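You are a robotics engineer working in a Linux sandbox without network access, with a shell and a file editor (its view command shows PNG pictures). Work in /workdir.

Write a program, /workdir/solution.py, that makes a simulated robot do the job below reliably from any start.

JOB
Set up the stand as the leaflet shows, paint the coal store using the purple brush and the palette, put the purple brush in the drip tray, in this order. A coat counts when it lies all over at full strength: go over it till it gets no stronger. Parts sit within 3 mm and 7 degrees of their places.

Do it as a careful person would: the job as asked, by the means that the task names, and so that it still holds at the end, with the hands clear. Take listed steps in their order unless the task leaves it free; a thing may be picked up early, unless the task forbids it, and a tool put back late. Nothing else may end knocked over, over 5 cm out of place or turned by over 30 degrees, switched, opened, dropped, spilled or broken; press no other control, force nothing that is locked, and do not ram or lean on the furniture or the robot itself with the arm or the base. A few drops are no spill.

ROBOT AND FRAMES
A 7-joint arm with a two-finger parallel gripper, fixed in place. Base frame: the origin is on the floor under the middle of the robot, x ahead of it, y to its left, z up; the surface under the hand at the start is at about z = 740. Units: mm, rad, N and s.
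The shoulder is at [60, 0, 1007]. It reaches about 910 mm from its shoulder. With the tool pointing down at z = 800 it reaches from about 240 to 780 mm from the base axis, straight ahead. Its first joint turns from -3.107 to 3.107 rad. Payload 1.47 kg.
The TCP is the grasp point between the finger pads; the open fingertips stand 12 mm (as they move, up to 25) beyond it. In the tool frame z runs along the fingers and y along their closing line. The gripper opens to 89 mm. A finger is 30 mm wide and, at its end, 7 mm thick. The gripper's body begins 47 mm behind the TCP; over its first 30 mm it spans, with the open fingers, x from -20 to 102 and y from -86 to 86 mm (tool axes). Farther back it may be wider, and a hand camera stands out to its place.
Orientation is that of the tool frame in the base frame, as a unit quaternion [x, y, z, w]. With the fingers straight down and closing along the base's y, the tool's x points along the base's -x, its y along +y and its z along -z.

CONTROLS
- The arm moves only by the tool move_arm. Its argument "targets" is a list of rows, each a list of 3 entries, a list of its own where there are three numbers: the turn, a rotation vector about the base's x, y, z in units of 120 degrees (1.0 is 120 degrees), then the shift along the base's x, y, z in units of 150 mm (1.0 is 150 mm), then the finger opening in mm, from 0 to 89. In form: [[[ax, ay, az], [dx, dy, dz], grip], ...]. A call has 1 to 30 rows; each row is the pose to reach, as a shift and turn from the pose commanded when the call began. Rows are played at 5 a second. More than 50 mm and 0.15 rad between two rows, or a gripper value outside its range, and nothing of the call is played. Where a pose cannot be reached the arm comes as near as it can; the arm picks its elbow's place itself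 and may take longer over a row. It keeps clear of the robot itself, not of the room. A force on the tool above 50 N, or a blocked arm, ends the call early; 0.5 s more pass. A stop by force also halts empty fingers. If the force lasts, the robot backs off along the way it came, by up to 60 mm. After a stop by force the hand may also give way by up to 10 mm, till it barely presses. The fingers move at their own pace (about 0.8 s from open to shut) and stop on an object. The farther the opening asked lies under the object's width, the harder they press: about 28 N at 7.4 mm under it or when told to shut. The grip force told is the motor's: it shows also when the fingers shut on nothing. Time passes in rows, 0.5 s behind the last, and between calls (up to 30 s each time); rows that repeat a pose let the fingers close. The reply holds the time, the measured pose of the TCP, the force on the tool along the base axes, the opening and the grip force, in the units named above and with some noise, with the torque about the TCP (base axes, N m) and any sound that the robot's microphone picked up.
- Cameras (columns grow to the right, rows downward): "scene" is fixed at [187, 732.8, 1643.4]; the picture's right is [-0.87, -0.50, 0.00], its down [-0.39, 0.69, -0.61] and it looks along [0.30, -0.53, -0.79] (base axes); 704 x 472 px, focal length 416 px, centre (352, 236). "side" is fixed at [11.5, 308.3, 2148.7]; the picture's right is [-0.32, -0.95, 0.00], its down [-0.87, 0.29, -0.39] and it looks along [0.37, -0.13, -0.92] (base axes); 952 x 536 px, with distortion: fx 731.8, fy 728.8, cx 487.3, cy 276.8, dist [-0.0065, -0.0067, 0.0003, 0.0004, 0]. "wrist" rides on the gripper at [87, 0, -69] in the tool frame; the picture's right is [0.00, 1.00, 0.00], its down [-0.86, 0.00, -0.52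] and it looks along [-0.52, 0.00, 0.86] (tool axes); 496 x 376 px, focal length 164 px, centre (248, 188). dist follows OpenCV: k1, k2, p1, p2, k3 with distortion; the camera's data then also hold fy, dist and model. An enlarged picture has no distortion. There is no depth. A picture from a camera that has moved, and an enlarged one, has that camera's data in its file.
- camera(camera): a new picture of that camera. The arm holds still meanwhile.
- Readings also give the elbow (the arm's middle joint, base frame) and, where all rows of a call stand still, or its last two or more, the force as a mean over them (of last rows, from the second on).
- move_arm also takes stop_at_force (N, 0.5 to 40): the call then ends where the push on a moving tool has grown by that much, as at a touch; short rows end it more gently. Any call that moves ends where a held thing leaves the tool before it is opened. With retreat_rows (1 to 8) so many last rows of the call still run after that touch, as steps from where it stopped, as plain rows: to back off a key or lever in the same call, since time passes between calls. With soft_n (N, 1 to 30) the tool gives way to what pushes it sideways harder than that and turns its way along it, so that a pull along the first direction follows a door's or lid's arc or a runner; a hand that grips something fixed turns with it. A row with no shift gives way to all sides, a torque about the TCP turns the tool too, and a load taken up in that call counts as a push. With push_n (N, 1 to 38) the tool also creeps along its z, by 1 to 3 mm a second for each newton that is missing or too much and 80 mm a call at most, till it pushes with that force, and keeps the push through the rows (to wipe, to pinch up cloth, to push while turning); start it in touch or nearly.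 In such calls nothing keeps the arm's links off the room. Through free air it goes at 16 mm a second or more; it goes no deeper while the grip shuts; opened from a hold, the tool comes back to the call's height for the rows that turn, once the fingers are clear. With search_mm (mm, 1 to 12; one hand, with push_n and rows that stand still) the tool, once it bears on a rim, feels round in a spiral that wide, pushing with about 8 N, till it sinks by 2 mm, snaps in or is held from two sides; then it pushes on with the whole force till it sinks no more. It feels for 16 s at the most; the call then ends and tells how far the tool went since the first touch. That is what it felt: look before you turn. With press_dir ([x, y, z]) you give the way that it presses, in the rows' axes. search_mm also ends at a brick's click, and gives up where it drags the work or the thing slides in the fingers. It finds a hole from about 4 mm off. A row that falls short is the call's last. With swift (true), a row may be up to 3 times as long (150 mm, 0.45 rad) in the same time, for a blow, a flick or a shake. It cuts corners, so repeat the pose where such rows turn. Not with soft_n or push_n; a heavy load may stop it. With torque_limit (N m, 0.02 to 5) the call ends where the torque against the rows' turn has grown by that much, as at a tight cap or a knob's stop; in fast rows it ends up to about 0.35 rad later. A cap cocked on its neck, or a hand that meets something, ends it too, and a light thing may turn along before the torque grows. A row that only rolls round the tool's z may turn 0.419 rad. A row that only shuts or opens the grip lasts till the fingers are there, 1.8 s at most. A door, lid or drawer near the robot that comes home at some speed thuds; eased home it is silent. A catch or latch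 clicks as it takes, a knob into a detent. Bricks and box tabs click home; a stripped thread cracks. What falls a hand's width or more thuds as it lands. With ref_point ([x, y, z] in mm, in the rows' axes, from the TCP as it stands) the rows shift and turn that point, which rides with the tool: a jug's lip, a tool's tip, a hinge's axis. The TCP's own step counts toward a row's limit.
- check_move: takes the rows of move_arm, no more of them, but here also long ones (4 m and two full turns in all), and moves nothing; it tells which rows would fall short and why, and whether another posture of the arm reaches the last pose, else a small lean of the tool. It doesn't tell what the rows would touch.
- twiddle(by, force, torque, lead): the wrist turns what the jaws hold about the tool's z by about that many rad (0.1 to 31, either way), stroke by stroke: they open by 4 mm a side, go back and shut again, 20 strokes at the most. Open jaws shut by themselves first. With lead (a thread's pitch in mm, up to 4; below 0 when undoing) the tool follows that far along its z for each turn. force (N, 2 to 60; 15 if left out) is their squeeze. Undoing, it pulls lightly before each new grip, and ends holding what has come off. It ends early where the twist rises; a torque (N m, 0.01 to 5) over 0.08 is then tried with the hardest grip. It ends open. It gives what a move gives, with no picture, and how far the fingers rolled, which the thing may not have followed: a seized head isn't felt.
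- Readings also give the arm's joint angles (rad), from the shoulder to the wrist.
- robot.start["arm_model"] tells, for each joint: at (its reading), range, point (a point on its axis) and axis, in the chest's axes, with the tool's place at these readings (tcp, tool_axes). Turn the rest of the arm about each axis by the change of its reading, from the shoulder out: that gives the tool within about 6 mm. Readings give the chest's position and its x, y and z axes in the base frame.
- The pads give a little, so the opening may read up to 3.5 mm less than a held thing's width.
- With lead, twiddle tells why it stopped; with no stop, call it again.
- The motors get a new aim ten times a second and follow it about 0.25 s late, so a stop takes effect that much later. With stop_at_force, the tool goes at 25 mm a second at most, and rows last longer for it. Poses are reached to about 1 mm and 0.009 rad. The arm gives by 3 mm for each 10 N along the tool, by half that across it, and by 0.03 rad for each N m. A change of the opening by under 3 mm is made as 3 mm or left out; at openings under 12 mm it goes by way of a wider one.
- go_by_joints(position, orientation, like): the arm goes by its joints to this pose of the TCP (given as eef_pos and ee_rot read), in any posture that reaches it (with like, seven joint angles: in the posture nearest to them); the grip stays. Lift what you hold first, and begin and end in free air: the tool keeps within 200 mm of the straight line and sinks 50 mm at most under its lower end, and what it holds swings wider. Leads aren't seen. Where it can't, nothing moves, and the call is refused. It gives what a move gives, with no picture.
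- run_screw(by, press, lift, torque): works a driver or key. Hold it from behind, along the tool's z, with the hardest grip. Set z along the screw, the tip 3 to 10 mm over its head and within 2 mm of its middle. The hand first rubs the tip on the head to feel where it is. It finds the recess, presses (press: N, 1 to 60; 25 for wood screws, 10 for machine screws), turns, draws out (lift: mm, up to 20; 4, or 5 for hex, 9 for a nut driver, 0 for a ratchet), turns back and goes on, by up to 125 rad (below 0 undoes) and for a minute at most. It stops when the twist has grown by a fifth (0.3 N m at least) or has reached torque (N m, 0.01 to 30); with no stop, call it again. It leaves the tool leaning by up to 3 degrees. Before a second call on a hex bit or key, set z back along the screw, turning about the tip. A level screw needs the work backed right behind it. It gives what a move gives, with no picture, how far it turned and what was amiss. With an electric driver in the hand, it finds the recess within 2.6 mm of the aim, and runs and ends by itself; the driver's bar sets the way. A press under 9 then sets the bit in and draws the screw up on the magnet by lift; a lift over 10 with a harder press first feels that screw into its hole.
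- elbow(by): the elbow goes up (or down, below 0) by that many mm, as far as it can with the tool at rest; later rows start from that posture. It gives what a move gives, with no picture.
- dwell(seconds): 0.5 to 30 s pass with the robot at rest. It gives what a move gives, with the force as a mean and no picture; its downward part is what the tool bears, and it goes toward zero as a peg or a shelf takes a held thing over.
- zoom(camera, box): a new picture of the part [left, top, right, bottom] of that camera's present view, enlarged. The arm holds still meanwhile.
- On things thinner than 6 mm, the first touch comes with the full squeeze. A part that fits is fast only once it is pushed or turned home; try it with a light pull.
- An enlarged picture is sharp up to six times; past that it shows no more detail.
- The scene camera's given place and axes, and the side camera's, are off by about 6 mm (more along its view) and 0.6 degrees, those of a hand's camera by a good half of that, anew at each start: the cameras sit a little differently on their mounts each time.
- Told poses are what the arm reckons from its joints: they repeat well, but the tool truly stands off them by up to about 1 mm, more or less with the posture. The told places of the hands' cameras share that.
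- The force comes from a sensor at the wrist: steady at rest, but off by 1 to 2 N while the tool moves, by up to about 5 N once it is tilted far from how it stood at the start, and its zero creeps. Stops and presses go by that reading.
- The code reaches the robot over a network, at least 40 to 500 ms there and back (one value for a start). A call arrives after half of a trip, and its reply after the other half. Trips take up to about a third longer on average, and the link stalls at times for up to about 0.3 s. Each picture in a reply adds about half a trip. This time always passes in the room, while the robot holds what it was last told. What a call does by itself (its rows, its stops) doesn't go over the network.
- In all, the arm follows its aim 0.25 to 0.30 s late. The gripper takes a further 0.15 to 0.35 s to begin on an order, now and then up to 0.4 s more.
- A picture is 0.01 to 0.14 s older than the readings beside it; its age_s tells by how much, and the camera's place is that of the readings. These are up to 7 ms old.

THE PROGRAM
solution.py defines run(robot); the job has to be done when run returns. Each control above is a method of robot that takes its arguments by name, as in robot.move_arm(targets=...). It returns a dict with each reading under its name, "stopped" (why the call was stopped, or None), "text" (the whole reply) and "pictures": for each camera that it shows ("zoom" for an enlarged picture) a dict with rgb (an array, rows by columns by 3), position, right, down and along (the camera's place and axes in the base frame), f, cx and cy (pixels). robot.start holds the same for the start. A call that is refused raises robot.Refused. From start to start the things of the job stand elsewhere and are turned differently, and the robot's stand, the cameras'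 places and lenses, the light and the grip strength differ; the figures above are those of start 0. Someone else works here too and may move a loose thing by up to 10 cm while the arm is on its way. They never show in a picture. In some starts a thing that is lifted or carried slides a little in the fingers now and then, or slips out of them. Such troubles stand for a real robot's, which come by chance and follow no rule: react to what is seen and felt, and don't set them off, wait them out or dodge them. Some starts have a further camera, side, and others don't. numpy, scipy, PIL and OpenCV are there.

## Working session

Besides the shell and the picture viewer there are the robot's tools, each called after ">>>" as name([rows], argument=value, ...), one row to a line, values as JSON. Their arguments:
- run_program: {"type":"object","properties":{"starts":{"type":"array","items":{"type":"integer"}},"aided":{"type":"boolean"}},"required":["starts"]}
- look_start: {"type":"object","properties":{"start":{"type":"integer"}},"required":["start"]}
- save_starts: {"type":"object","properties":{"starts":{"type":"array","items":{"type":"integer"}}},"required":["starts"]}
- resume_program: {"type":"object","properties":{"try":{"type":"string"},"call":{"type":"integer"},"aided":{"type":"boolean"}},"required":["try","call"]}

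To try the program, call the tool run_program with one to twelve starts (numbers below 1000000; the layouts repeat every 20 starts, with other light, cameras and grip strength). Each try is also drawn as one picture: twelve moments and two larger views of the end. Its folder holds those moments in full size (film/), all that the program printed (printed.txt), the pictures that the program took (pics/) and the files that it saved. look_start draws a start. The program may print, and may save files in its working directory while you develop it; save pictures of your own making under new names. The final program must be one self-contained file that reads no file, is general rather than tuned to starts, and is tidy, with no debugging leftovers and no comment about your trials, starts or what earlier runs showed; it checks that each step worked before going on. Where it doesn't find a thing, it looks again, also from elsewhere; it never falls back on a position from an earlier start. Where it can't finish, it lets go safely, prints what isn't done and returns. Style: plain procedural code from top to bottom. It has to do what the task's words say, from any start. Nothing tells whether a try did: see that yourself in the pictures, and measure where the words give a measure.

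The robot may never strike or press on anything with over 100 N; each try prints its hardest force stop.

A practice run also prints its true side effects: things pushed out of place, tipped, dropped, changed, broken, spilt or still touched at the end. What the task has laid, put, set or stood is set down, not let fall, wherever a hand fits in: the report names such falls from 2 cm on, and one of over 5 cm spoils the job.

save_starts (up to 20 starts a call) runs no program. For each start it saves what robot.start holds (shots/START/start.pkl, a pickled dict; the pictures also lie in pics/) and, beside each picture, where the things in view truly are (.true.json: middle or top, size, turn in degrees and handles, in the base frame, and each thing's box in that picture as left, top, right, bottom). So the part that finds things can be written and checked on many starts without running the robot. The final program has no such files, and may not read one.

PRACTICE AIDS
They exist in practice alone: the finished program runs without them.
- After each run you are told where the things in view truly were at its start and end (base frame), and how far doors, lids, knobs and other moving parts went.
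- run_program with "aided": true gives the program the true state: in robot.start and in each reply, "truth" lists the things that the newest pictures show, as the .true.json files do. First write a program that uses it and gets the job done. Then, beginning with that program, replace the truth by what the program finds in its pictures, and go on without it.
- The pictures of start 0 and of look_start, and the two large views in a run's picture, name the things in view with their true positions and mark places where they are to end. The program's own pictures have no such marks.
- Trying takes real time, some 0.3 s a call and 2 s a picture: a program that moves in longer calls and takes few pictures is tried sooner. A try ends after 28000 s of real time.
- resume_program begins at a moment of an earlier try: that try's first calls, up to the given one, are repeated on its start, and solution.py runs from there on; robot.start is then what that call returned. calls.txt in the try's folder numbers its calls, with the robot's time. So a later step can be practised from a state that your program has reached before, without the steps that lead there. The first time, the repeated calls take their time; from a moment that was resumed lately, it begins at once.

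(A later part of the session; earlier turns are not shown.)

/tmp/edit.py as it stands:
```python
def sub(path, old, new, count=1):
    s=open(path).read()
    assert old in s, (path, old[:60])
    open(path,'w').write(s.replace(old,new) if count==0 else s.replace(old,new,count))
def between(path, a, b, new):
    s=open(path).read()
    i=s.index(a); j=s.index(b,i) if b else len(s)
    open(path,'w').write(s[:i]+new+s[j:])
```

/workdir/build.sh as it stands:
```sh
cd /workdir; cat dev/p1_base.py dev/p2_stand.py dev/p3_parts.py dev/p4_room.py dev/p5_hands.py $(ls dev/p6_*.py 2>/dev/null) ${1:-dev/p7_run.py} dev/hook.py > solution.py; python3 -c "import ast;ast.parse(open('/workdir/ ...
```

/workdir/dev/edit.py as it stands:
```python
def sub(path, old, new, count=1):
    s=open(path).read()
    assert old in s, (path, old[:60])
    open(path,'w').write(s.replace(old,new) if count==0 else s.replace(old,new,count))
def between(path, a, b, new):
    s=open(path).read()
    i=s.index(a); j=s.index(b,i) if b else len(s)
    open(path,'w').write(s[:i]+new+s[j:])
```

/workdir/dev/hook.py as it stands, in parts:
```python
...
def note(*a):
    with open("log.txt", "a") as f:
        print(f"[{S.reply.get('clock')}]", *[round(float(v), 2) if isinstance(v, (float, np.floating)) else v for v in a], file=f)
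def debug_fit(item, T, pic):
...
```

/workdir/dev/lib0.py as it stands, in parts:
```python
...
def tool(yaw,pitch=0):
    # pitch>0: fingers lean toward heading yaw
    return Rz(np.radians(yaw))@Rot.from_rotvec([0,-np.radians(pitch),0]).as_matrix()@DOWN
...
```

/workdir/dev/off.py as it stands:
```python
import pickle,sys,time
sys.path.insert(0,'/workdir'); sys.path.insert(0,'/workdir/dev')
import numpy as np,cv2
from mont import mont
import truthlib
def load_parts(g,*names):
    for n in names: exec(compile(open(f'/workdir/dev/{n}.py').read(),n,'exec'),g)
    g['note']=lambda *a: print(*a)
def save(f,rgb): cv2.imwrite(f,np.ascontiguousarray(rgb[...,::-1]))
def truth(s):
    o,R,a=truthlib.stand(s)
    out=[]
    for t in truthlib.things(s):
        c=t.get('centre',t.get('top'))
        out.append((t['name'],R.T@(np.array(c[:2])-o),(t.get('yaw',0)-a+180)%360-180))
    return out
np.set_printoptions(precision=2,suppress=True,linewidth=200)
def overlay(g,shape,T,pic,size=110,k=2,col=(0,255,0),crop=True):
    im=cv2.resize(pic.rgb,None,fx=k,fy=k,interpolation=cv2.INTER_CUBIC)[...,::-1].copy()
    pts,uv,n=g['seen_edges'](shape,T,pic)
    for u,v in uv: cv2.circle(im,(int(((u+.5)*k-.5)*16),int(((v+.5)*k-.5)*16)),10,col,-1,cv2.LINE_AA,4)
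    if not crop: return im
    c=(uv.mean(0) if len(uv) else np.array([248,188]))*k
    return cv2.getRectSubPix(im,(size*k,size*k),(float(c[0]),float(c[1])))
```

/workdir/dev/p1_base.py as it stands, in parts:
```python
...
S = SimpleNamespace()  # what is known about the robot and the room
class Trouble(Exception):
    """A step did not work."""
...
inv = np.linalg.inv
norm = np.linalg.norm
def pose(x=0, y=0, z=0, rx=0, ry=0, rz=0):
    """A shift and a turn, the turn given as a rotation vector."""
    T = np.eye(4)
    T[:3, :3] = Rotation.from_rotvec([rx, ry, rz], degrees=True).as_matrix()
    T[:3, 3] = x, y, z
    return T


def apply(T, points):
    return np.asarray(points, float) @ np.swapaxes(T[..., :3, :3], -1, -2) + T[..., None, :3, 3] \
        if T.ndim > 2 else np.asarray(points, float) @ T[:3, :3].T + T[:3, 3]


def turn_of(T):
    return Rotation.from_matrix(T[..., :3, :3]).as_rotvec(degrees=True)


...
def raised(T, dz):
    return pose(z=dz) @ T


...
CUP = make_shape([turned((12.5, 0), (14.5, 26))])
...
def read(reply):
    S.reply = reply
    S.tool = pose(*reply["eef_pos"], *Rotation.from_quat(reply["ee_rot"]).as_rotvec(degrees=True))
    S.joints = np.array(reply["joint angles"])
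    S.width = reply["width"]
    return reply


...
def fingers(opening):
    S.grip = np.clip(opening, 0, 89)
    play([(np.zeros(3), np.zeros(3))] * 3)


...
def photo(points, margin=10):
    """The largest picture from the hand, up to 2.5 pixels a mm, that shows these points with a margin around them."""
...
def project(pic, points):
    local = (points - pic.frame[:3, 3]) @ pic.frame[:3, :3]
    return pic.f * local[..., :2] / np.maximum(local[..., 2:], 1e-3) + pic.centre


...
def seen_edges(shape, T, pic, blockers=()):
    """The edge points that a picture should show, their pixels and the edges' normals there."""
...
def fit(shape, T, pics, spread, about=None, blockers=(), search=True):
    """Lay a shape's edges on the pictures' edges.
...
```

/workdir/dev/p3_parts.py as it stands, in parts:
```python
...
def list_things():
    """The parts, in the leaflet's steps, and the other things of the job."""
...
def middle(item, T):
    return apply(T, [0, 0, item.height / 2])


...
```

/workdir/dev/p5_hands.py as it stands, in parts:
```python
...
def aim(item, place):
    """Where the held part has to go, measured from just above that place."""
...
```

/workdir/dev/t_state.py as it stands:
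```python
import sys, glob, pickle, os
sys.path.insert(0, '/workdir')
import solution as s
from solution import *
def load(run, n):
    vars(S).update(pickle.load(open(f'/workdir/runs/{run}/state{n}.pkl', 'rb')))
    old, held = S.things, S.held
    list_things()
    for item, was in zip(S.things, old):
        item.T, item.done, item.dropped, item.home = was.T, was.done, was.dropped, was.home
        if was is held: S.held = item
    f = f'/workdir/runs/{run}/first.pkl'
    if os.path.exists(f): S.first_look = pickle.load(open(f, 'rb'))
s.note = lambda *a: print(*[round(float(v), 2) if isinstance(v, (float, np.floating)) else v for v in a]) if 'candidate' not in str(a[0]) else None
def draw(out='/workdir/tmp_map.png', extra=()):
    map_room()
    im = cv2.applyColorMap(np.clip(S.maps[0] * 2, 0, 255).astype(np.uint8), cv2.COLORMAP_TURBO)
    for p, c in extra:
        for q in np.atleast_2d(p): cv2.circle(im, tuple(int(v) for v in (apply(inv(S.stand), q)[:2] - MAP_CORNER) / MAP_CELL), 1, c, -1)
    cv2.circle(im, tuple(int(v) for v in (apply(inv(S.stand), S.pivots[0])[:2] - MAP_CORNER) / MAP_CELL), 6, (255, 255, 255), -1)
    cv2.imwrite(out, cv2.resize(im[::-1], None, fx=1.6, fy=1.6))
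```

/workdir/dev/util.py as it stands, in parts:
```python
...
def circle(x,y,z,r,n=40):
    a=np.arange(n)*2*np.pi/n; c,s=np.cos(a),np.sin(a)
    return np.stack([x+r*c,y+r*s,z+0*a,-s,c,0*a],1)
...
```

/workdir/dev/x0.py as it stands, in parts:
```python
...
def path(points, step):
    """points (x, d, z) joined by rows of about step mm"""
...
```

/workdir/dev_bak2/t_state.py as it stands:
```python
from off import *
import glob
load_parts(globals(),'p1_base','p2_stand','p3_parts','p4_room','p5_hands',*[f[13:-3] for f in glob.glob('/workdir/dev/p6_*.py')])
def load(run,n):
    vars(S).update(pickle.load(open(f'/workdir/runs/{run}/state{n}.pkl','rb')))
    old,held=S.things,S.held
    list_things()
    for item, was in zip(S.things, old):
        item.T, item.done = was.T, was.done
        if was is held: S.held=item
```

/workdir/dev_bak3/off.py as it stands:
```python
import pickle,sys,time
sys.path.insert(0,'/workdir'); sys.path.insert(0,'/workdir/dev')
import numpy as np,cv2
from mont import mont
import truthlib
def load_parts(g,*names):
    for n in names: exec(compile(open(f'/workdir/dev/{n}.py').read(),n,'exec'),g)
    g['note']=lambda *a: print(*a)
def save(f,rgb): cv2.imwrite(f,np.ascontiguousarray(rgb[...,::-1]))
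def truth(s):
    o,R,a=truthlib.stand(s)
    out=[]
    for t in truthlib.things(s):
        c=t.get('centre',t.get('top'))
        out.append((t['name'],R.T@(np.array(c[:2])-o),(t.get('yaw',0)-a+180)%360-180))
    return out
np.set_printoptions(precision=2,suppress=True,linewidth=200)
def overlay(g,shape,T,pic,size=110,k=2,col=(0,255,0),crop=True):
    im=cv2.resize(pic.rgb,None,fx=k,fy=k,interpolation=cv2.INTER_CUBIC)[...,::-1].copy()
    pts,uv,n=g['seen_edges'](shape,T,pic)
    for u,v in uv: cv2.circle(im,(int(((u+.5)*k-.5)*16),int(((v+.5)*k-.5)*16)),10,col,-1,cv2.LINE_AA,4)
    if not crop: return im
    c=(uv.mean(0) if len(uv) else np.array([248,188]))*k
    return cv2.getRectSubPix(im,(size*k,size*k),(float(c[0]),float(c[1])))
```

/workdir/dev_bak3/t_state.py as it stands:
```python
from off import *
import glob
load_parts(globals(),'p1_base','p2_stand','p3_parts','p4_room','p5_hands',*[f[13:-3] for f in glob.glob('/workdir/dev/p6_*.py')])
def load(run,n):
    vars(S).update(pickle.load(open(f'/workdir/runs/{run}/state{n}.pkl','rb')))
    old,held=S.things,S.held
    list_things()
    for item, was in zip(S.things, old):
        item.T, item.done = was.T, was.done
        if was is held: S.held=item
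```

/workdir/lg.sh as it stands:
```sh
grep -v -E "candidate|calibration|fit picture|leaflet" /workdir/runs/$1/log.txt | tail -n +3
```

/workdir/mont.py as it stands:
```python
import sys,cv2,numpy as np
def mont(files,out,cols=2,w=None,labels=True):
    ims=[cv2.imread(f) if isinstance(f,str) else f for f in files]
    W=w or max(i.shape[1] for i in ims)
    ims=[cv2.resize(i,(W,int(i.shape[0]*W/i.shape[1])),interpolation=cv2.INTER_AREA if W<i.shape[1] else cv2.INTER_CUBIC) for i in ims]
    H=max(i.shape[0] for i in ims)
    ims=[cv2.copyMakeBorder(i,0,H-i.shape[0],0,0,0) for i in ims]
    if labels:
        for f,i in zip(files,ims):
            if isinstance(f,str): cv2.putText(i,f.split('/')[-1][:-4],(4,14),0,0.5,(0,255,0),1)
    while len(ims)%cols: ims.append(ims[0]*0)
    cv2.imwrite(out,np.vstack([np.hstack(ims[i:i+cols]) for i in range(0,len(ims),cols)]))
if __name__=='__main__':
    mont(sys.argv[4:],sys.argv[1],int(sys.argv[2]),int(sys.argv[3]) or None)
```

```bash
cd /workdir && sh lg.sh 039_start13 > /tmp/l13; n=$(grep -n "does not go into" /tmp/l13 | cut -d: -f1); head -$n /tmp/l13 | tac | awk '/plan red brush/{c++} {print} c==2{exit}' | tac | grep -E "hold|seating|plan |confirm|gripped|AT " | cut -c1-140 | head -22; echo ...; tail -n +$n /tmp/l13 | grep -E "hold|seating|plan |confirm|gripped|AT |seated" | cut -c1-140 | head -14; ls runs/039_start13/*red_brush* | head -5
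```

```text
[586.7] plan red brush 4.67 tilt -48.0 at [-19.42   0.    73.94] width 9.5 23.5 place [130.   8.   4.] 120.0
[586.7] plan red brush 4.67 tilt -48.0 at [-19.42   0.    73.94] width 9.5 23.5 place [130.   8.   4.] 120.0
[600.0] confirm red brush 0.86 [ 0.29 -0.48 -0.1 ] [ 0.01 -0.07  0.  ]
[603.7] confirm red brush 0.88 [-0.16  0.15  0.07] [-0.12  0.02 -0.  ]
[607.4] gripped 9.5 27.7 [1.0, 1.0, 0.6]
[620.0] hold 0.56 [0.96 0.96 0.74 0.68] [-3.28 -0.12  2.34] [ 0.17 -4.05  0.3 ] 9.5
[627.9] seating [0. 0. 0.] [ 0.39  0.01 15.79] [ 0.07 -0.21  0.14]
[630.1] hold 0.96 [0.93 0.97 0.76 0.75] [ 0.01  0.07 -0.01] [-0.02  0.01  0.1 ] 9.5
[638.0] seating [0. 0. 0.] [-0.1  -0.01 15.9 ] [ 0.28 -0.03  0.15]
[640.3] hold 0.96 [0.97 0.98 0.89 0.78] [ 0.07  0.11 -0.  ] [-0.03  0.02  0.14] 9.5
[648.2] seating [1.6 0.  0. ] [ 0.55 -1.04 15.48] [0.28 0.08 0.13]
[650.5] hold 0.94 [0.94 0.93 0.78 0.75] [ 0.12 -0.08  0.  ] [ 0.02  0.02 -0.05] 9.5
[658.5] seating [0.8  1.39 0.  ] [ 1.72 -0.24 14.84] [-0.34 -0.09 -0.34]
[660.7] hold 0.94 [0.94 0.93 0.8  0.72] [-0.   -0.03 -0.02] [ 0.01 -0.   -0.06] 9.5
[668.6] seating [-0.8   1.39  0.  ] [ 1.51  1.13 15.21] [ 0.02 -0.4  -0.35]
[670.8] hold 0.97 [0.99 0.99 0.8  0.77] [0.02 0.05 0.03] [-0.01  0.01  0.05] 9.5
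[678.6] seating [-1.6  0.   0. ] [-0.65  1.2  15.76] [-0.01  0.15  0.07]
[680.9] hold 0.93 [0.94 0.94 0.82 0.73] [-0.02 -0.05 -0.03] [ 0.01 -0.   -0.04] 9.5
[688.7] seating [-0.8  -1.39  0.  ] [-0.77  0.18 15.53] [-0.04 -0.44  0.08]
[690.9] hold 0.94 [0.93 0.96 0.8  0.74] [ 0.05  0.06 -0.02] [-0.02  0.01  0.03] 9.5
[698.7] seating [ 0.8  -1.39  0.  ] [ 0.06 -1.75 15.47] [-0.15 -0.22 -0.35]
[700.9] hold 0.93 [0.96 0.93 0.8  0.69] [ 0.02 -0.03  0.01] [0.01 0.01 0.01] 9.5
...
[834.9] plan red brush 5.49 tilt -56.0 at [-20.22   4.3   73.92] width 9.5 23.5 place [130.   8.   4.] 150.0
[834.9] plan red brush 5.49 tilt -56.0 at [-20.22   4.3   73.92] width 9.5 23.5 place [130.   8.   4.] 150.0
[872.4] confirm red brush 0.82 [ 0.19 -0.46  0.36] [-0.12 -0.1  -0.  ]
[876.2] confirm red brush 0.81 [-0.01 -0.13 -0.08] [-0.06 -0.03 -0.  ]
[879.6] gripped 10.0 28.1 [0.0, -0.1, 0.7]
[891.9] hold 0.83 [0.82 0.85 0.83 0.64] [-0.44 -0.07 -0.16] [ 0.04 -0.08  0.12] 10.0
[902.5] seating [0. 0. 0.] [-0.11  0.15  0.11] [-0.09 -0.39  0.05]
[902.5]       AT red round brush [129.97   7.9   77.69] tilt 0 hand [146.33  -6.58  77.09]
[905.9] seated 0.84 [-0.02 -0.08  0.  ] [-0.34 -0.46  0.  ] or 0.57 [-0.22 -0.28  4.56] [ 1.15  9.2  -0.  ]
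[907.3] plan red brush 5.62 tilt 58.0 at [-19.89  -0.    73.91] width 9.5 23.5 place [130. -48.   4.] 135.0
[914.8] confirm red brush 0.83 [-0.46 -0.73  0.46] [-0.32  0.13 -0.  ]
[918.5] confirm red brush 0.88 [-0.12 -0.17  0.24] [-0.08 -0.05 -0.  ]
[922.2] gripped 9.5 27.4 [0.0, -0.1, 0.5]
[933.8] hold 0.7 [0.61 0.62 0.61 0.4 ] [-0.06 -0.23 -0.22] [0.04 0.06 0.19] 9.5
runs/039_start13/fit061_red_brush.jpg
runs/039_start13/fit062_red_brush.jpg
runs/039_start13/fit063_red_brush.jpg
runs/039_start13/fit065_red_brush.jpg
runs/039_start13/fit067_red_brush.jpg
```

```bash
cd /workdir && python3 mont.py tmp_m.png 3 600 runs/039_start13/fit063_red_brush.jpg runs/039_start13/fit064_stand.jpg $(ls runs/039_start13/*red_brush.jpg | tail -6 | head -1); python3 - <<'EOF'
import sys; sys.path.insert(0,'/workdir/dev')
from t_state import *
for n in (63,65,67):
    d=pickle.load(open(f'/workdir/runs/039_start13/fit{n:03d}.pkl','rb'))
    T=inv(d['stand'])@d['T']
    print(apply(T,[[0,0,0],[0,0,75],[0,0,150]]).round(1).tolist(), 'cam', apply(inv(d['stand']),d['pic'].frame[:3,3]).round())
    for t in d['truth']:
        if 'round brush' in t['name']: print('   ', apply(inv(d['stand']),t['centre']).round(1), {k:v for k,v in t.items() if k in('tilt','yaw','axis','foot_top_z')})
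EOF
```

```text
[[127.8, 12.0, 57.9], [130.4, 7.3, 132.7], [133.0, 2.5, 207.5]] cam [ 194. -100.  116.]
    [129.3   8.6 133.7] {'yaw': 86.0, 'tilt': 0, 'foot_top_z': [800.0, 950.0]}
    [-106.7 -119.    14.7] {'yaw': 46.0, 'tilt': 90, 'foot_top_z': [750.0, 763.0]}
[[129.6, 6.7, 54.7], [130.0, 6.9, 129.7], [130.3, 7.2, 204.7]] cam [ 195. -101.  122.]
    [128.6   7.9 130.7] {'yaw': 86.0, 'tilt': 5, 'foot_top_z': [797.0, 947.0]}
    [-106.7 -119.    14.7] {'yaw': 46.0, 'tilt': 90, 'foot_top_z': [750.0, 763.0]}
[[129.6, 7.5, 54.9], [129.8, 7.8, 129.9], [130.0, 8.1, 204.9]] cam [ 194. -100.  122.]
    [129.3   8.6 130.7] {'yaw': 86.0, 'tilt': 5, 'foot_top_z': [797.0, 947.0]}
    [-106.7 -119.    14.7] {'yaw': 46.0, 'tilt': 90, 'foot_top_z': [750.0, 763.0]}
```

View /workdir/tmp_m.png

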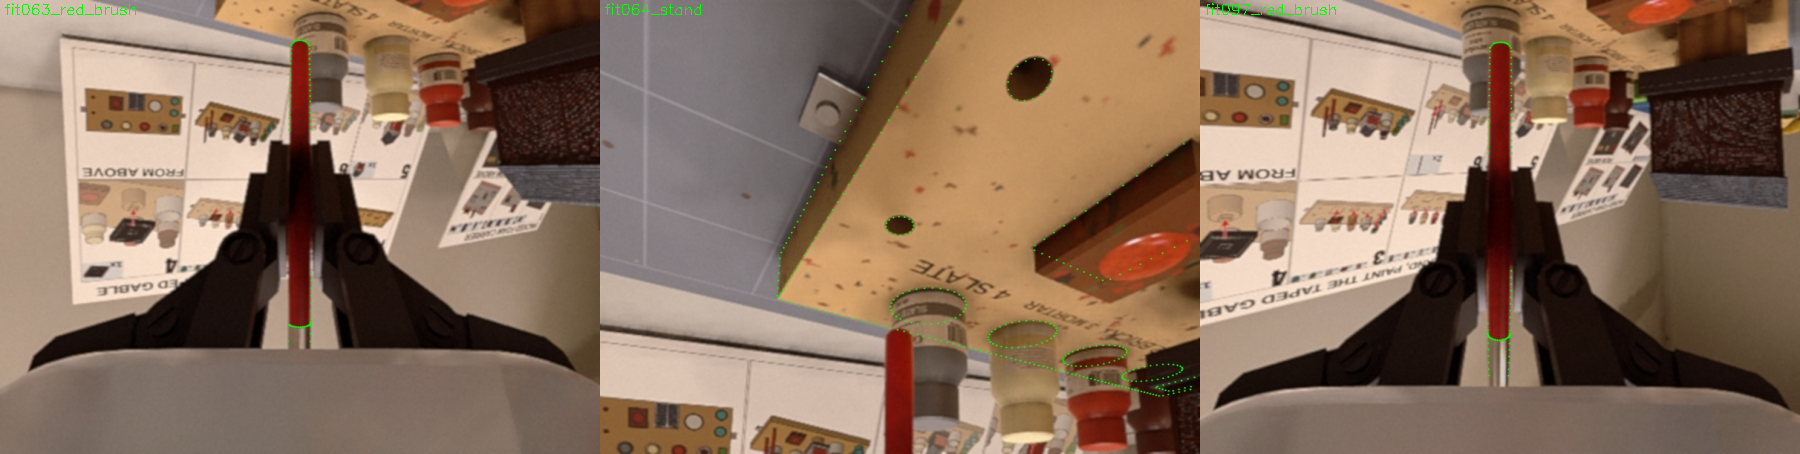

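```bash
cd /workdir && cat > /tmp/e9.py <<'EOF'
import sys; sys.path.insert(0,'/workdir/dev')
from edit import *
p='/workdir/dev/p5_hands.py'
between(p,'def check_hold():','def aim(','''def fit_held(item, T, pic):
    """A held thing is most likely where it was, else it has slid down a little, else it has swung round the pinch."""
    def near(U, spread, doubt):
        U, share = fit(item.shape, U, [pic], spread, about=pinch)
        return U, share - doubt - 0.1 * max(0, middle(item, U - T)[2] - 1)

    depth = np.clip(apply(inv(T) @ pic.tool, [0, 0, 10])[2], 0, item.height)
    pinch = pic.tool @ pose(*apply(inv(pic.tool) @ T, [0, 0, depth]))
    fits = [near(T, (0.6, 0.3, 0.6, 0.3, 0.3, 0.6), 0)]
    fits += [near(raised(T, -slide), (3.5, 0.7, 3.5, 0.7, 0.4, 1.5), 0.07) for slide in (0, 4, 8, 12)]
    if max(share for _, share in fits) < 0.7:
        fits += [near(pinch @ pose(ry=swing) @ inv(pinch) @ raised(T, -slide), (3.5, 0.7, 3.5, 1.5, 6, 2), 0.19)
                 for swing in range(-36, 37, 9) for slide in (0, 6)]
    note("hold", np.array([f[1] for f in fits[:5]]), max([f[1] for f in fits[5:]], default=0))
    return max(fits, key=lambda found: found[1])


def check_hold():
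    """Measure how the held thing sits in the fingers."""
    item = S.held
    corners = apply(S.tool @ S.hold, item.shape.corners)
    pic = photo(np.vstack([corners, corners - [0, 0, 10]]), 6)
    T, share = fit_held(item, S.tool @ S.hold, pic)
    note("   moved", (inv(S.tool) @ T)[:3, 3] - S.hold[:3, 3], turn_of(inv(S.tool) @ T @ inv(S.hold)), S.width)
    debug_fit(item, T, pic)
    if share < 0.3:
        raise Trouble(f"the {item.name} is not seen in the fingers")
    S.hold = inv(S.tool) @ T


''')
EOF
python3 /tmp/e9.py; sh build.sh; cat > dev/t_h5.py <<'EOF'
from t_state import *
import re
S.reply={}; list_things(); byname={t.name:t for t in S.things}
last=[None]
s.note=lambda *a: last.__setitem__(0,a)
n_all=0
for f in sorted(glob.glob('/workdir/runs/03[4-9]*/log.txt'))[int(sys.argv[1])::2]:
    L=open(f).read().split('\n')
    for i,l in enumerate(L):
        m=re.search(r'hold ([\d.]+) \[([^\]]*)\] \[([^\]]*)\] \[([^\]]*)\]',l)
        if not m: continue
        firm=float(m.group(1)); t=np.array(m.group(4).split(),float); sh=np.array(m.group(3).split(),float)
        if firm>0.66 and abs(sh).max()<1.6 and abs(t).max()<1: continue
        n=int(L[i+1].split()[-1]); d=pickle.load(open(f[:-7]+f'fit{n:03d}.pkl','rb'))
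        item=byname[d['name']]; tool=d['pic'].tool
        new=inv(tool)@d['T']; old=inv(pose(0,0,0,*t))@new; old[:3,3]=new[:3,3]-sh
        T,share=fit_held(item,tool@old,d['pic'])
        key={"brown pot": "brown", "red pot": "red paint", "cream pot": "cream", "grey pot": "grey", "red brush": "round brush"}.get(item.name, item.name)
        tr=min([x for x in d['truth'] if key in x['name'] and 'centre' in x],key=lambda x:norm(x['centre']-middle(item,T)),default=None)
        if tr is None: continue
        e=lambda U:(round(norm(middle(item,U)-tr['centre']),1), round(np.degrees(np.arccos(min(1,U[2,2])))-tr['tilt']))
        a,b=e(d['T']),e(T); n_all+=1
        if max(a[0],b[0])>2.3 or max(abs(a[1]),abs(b[1]))>1:
            print(f[14:-8],n,item.name,'prior',*e(tool@old),'| old',*a,'| new',*b,'|',last[0][1].round(2),round(last[0][2],2))
print(n_all)
EOF
cd dev; (python3 t_h5.py 0 > /tmp/a0 2>&1 &  python3 t_h5.py 1 > /tmp/a1 2>&1; wait); cat /tmp/a0 /tmp/a1
```

```text
034_start1 30 thimble cup prior 0.6 0 | old 1.2 2 | new 0.7 0 | [0.61 0.63 0.6  0.55 0.14] 0.58
034_start1 35 thimble cup prior 1.0 0 | old 2.3 2 | new 1.4 0 | [0.71 0.65 0.61 0.6  0.21] 0
034_start1 55 cradle prior 2.0 0 | old 6.3 2 | new 0.8 4 | [0.22 0.19 0.28 0.23 0.25] 0.52
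034_start1 92 purple brush prior 2.3 2 | old 1.5 -1 | new 2.4 2 | [0.61 0.57 0.63 0.59 0.4 ] 0.62
035_start5 35 thimble cup prior 3.4 -3 | old 2.4 -2 | new 1.7 -3 | [0.19 0.46 0.46 0.23 0.13] 0.43
035_start5 112 purple brush prior 1.1 1 | old 1.1 -1 | new 2.0 -2 | [0.6  0.57 0.63 0.55 0.51] 0.64
035_start7 28 thimble cup prior 0.9 0 | old 1.7 2 | new 0.7 1 | [0.59 0.49 0.6  0.54 0.16] 0.61
035_start7 33 thimble cup prior 0.6 -1 | old 2.5 0 | new 1.6 -1 | [0.53 0.59 0.61 0.4  0.13] 0.57
035_start7 58 coal store prior 3.1 -3 | old 17.1 2 | new 1.5 -3 | [0.38 0.43 0.45 0.43 0.42] 0.39
035_start7 185 red brush prior 2.9 0 | old 1.8 1 | new 3.3 0 | [0.69 0.79 0.86 0.53 0.61] 0
037_start10 10 red pot prior 16.6 0 | old 14.8 0 | new 1.0 0 | [0.3  0.02 0.43 0.41 0.64] 0.3
037_start10 45 thimble cup prior 4.2 -2 | old 2.7 -1 | new 2.5 -2 | [0.15 0.55 0.6  0.23 0.18] 0.49
039_start13 63 red brush prior 1.7 0 | old 2.1 4 | new 0.7 0 | [0.55 0.76 0.76 0.62 0.48] 0
039_start15 48 thimble cup prior 1.2 0 | old 1.7 2 | new 6.2 11 | [0.53 0.51 0.54 0.36 0.36] 0.6
039_start18 32 thimble cup prior 6.6 -3 | old 9.5 3 | new 14.7 30 | [0.2  0.1  0.11 0.18 0.25] 0.49
039_start18 37 thimble cup prior 1.0 0 | old 3.1 0 | new 2.9 0 | [0.58 0.56 0.65 0.66 0.47] 0.56
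35
035_start4 24 sponge prior 2.5 -12 | old 5.0 -7 | new 0.5 0 | [0.21 0.11 0.11 0.22 0.2 ] 0.61
035_start4 36 thimble cup prior 0.5 0 | old 1.9 2 | new 0.9 0 | [0.68 0.62 0.64 0.62 0.11] 0.54
035_start6 28 thimble cup prior 0.6 0 | old 1.1 2 | new 0.6 0 | [0.66 0.63 0.61 0.64 0.11] 0.6
035_start6 33 thimble cup prior 0.7 0 | old 0.8 2 | new 0.6 0 | [0.71 0.66 0.66 0.38 0.1 ] 0
47
```

```bash
cd /workdir/dev; python3 - <<'EOF'
from t_state import *
S.reply={}; list_things(); byname={t.name:t for t in S.things}
ims=[]
for run,n in (('039_start18',32),('039_start15',48),('035_start5',35),('037_start10',45),('039_start18',37),('035_start7',33)):
    d=pickle.load(open(f'/workdir/runs/{run}/fit{n:03d}.pkl','rb')); pic=d['pic']
    item=byname[d['name']]
    tr=min([x for x in d['truth'] if 'cup' in x['name']],key=lambda x:norm(x['centre']-middle(item,d['T'])))
    print(run,n,'truth in tool',apply(inv(pic.tool),tr['centre']).round(1),'tilt',tr['tilt'],'fit',apply(inv(pic.tool),middle(item,d['T'])).round(1),'width',d['width'], 'hand tilt', np.degrees(np.arccos(-pic.tool[2,2])).round(1))
    T=pose(*tr['centre'])@pose(z=-13)
    k=5; im=cv2.resize(np.clip((pic.rgb[...,::-1]/255)**.6*255,0,255).astype(np.uint8),None,fx=k,fy=k,interpolation=cv2.INTER_CUBIC)
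    for u,v in seen_edges(CUP,T,pic)[1]: cv2.circle(im,(int((u+.5)*k),int((v+.5)*k)),2,(0,0,255),-1)
    u,v=(project(pic,middle(item,T)[None])[0]*k).astype(int)
    ims.append(im[v-300:v+300,u-280:u+280])
cv2.imwrite('/workdir/tmp_m.png',np.vstack([np.hstack(ims[:3]),np.hstack(ims[3:])]))
EOF
```

```text
039_start18 32 truth in tool [-0.6 -0.5 15.6] tilt 3 fit [-6.   0.1 23.3] width 28.8 hand tilt nan
039_start15 48 truth in tool [-19.6  -0.4  18.4] tilt 0 fit [-21.2  -0.2  18.6] width 29.2 hand tilt 29.9
035_start5 35 truth in tool [ 0.8  1.  18.3] tilt 3 fit [-1.1  0.5 19.7] width 28.8 hand tilt nan
037_start10 45 truth in tool [ 7.5  0.2 20.5] tilt 2 fit [ 5.3  0.1 22. ] width 28.8 hand tilt 15.3
039_start18 37 truth in tool [ 1.3  0.3 21.6] tilt 0 fit [-1.2  0.3 23.4] width 29.6 hand tilt 0.8
035_start7 33 truth in tool [ 0.7 -0.1 21.9] tilt 1 fit [-1.4  0.2 23.3] width 29.4 hand tilt 0.4<stdin>:8: RuntimeWarning: invalid value encountered in arccos
```

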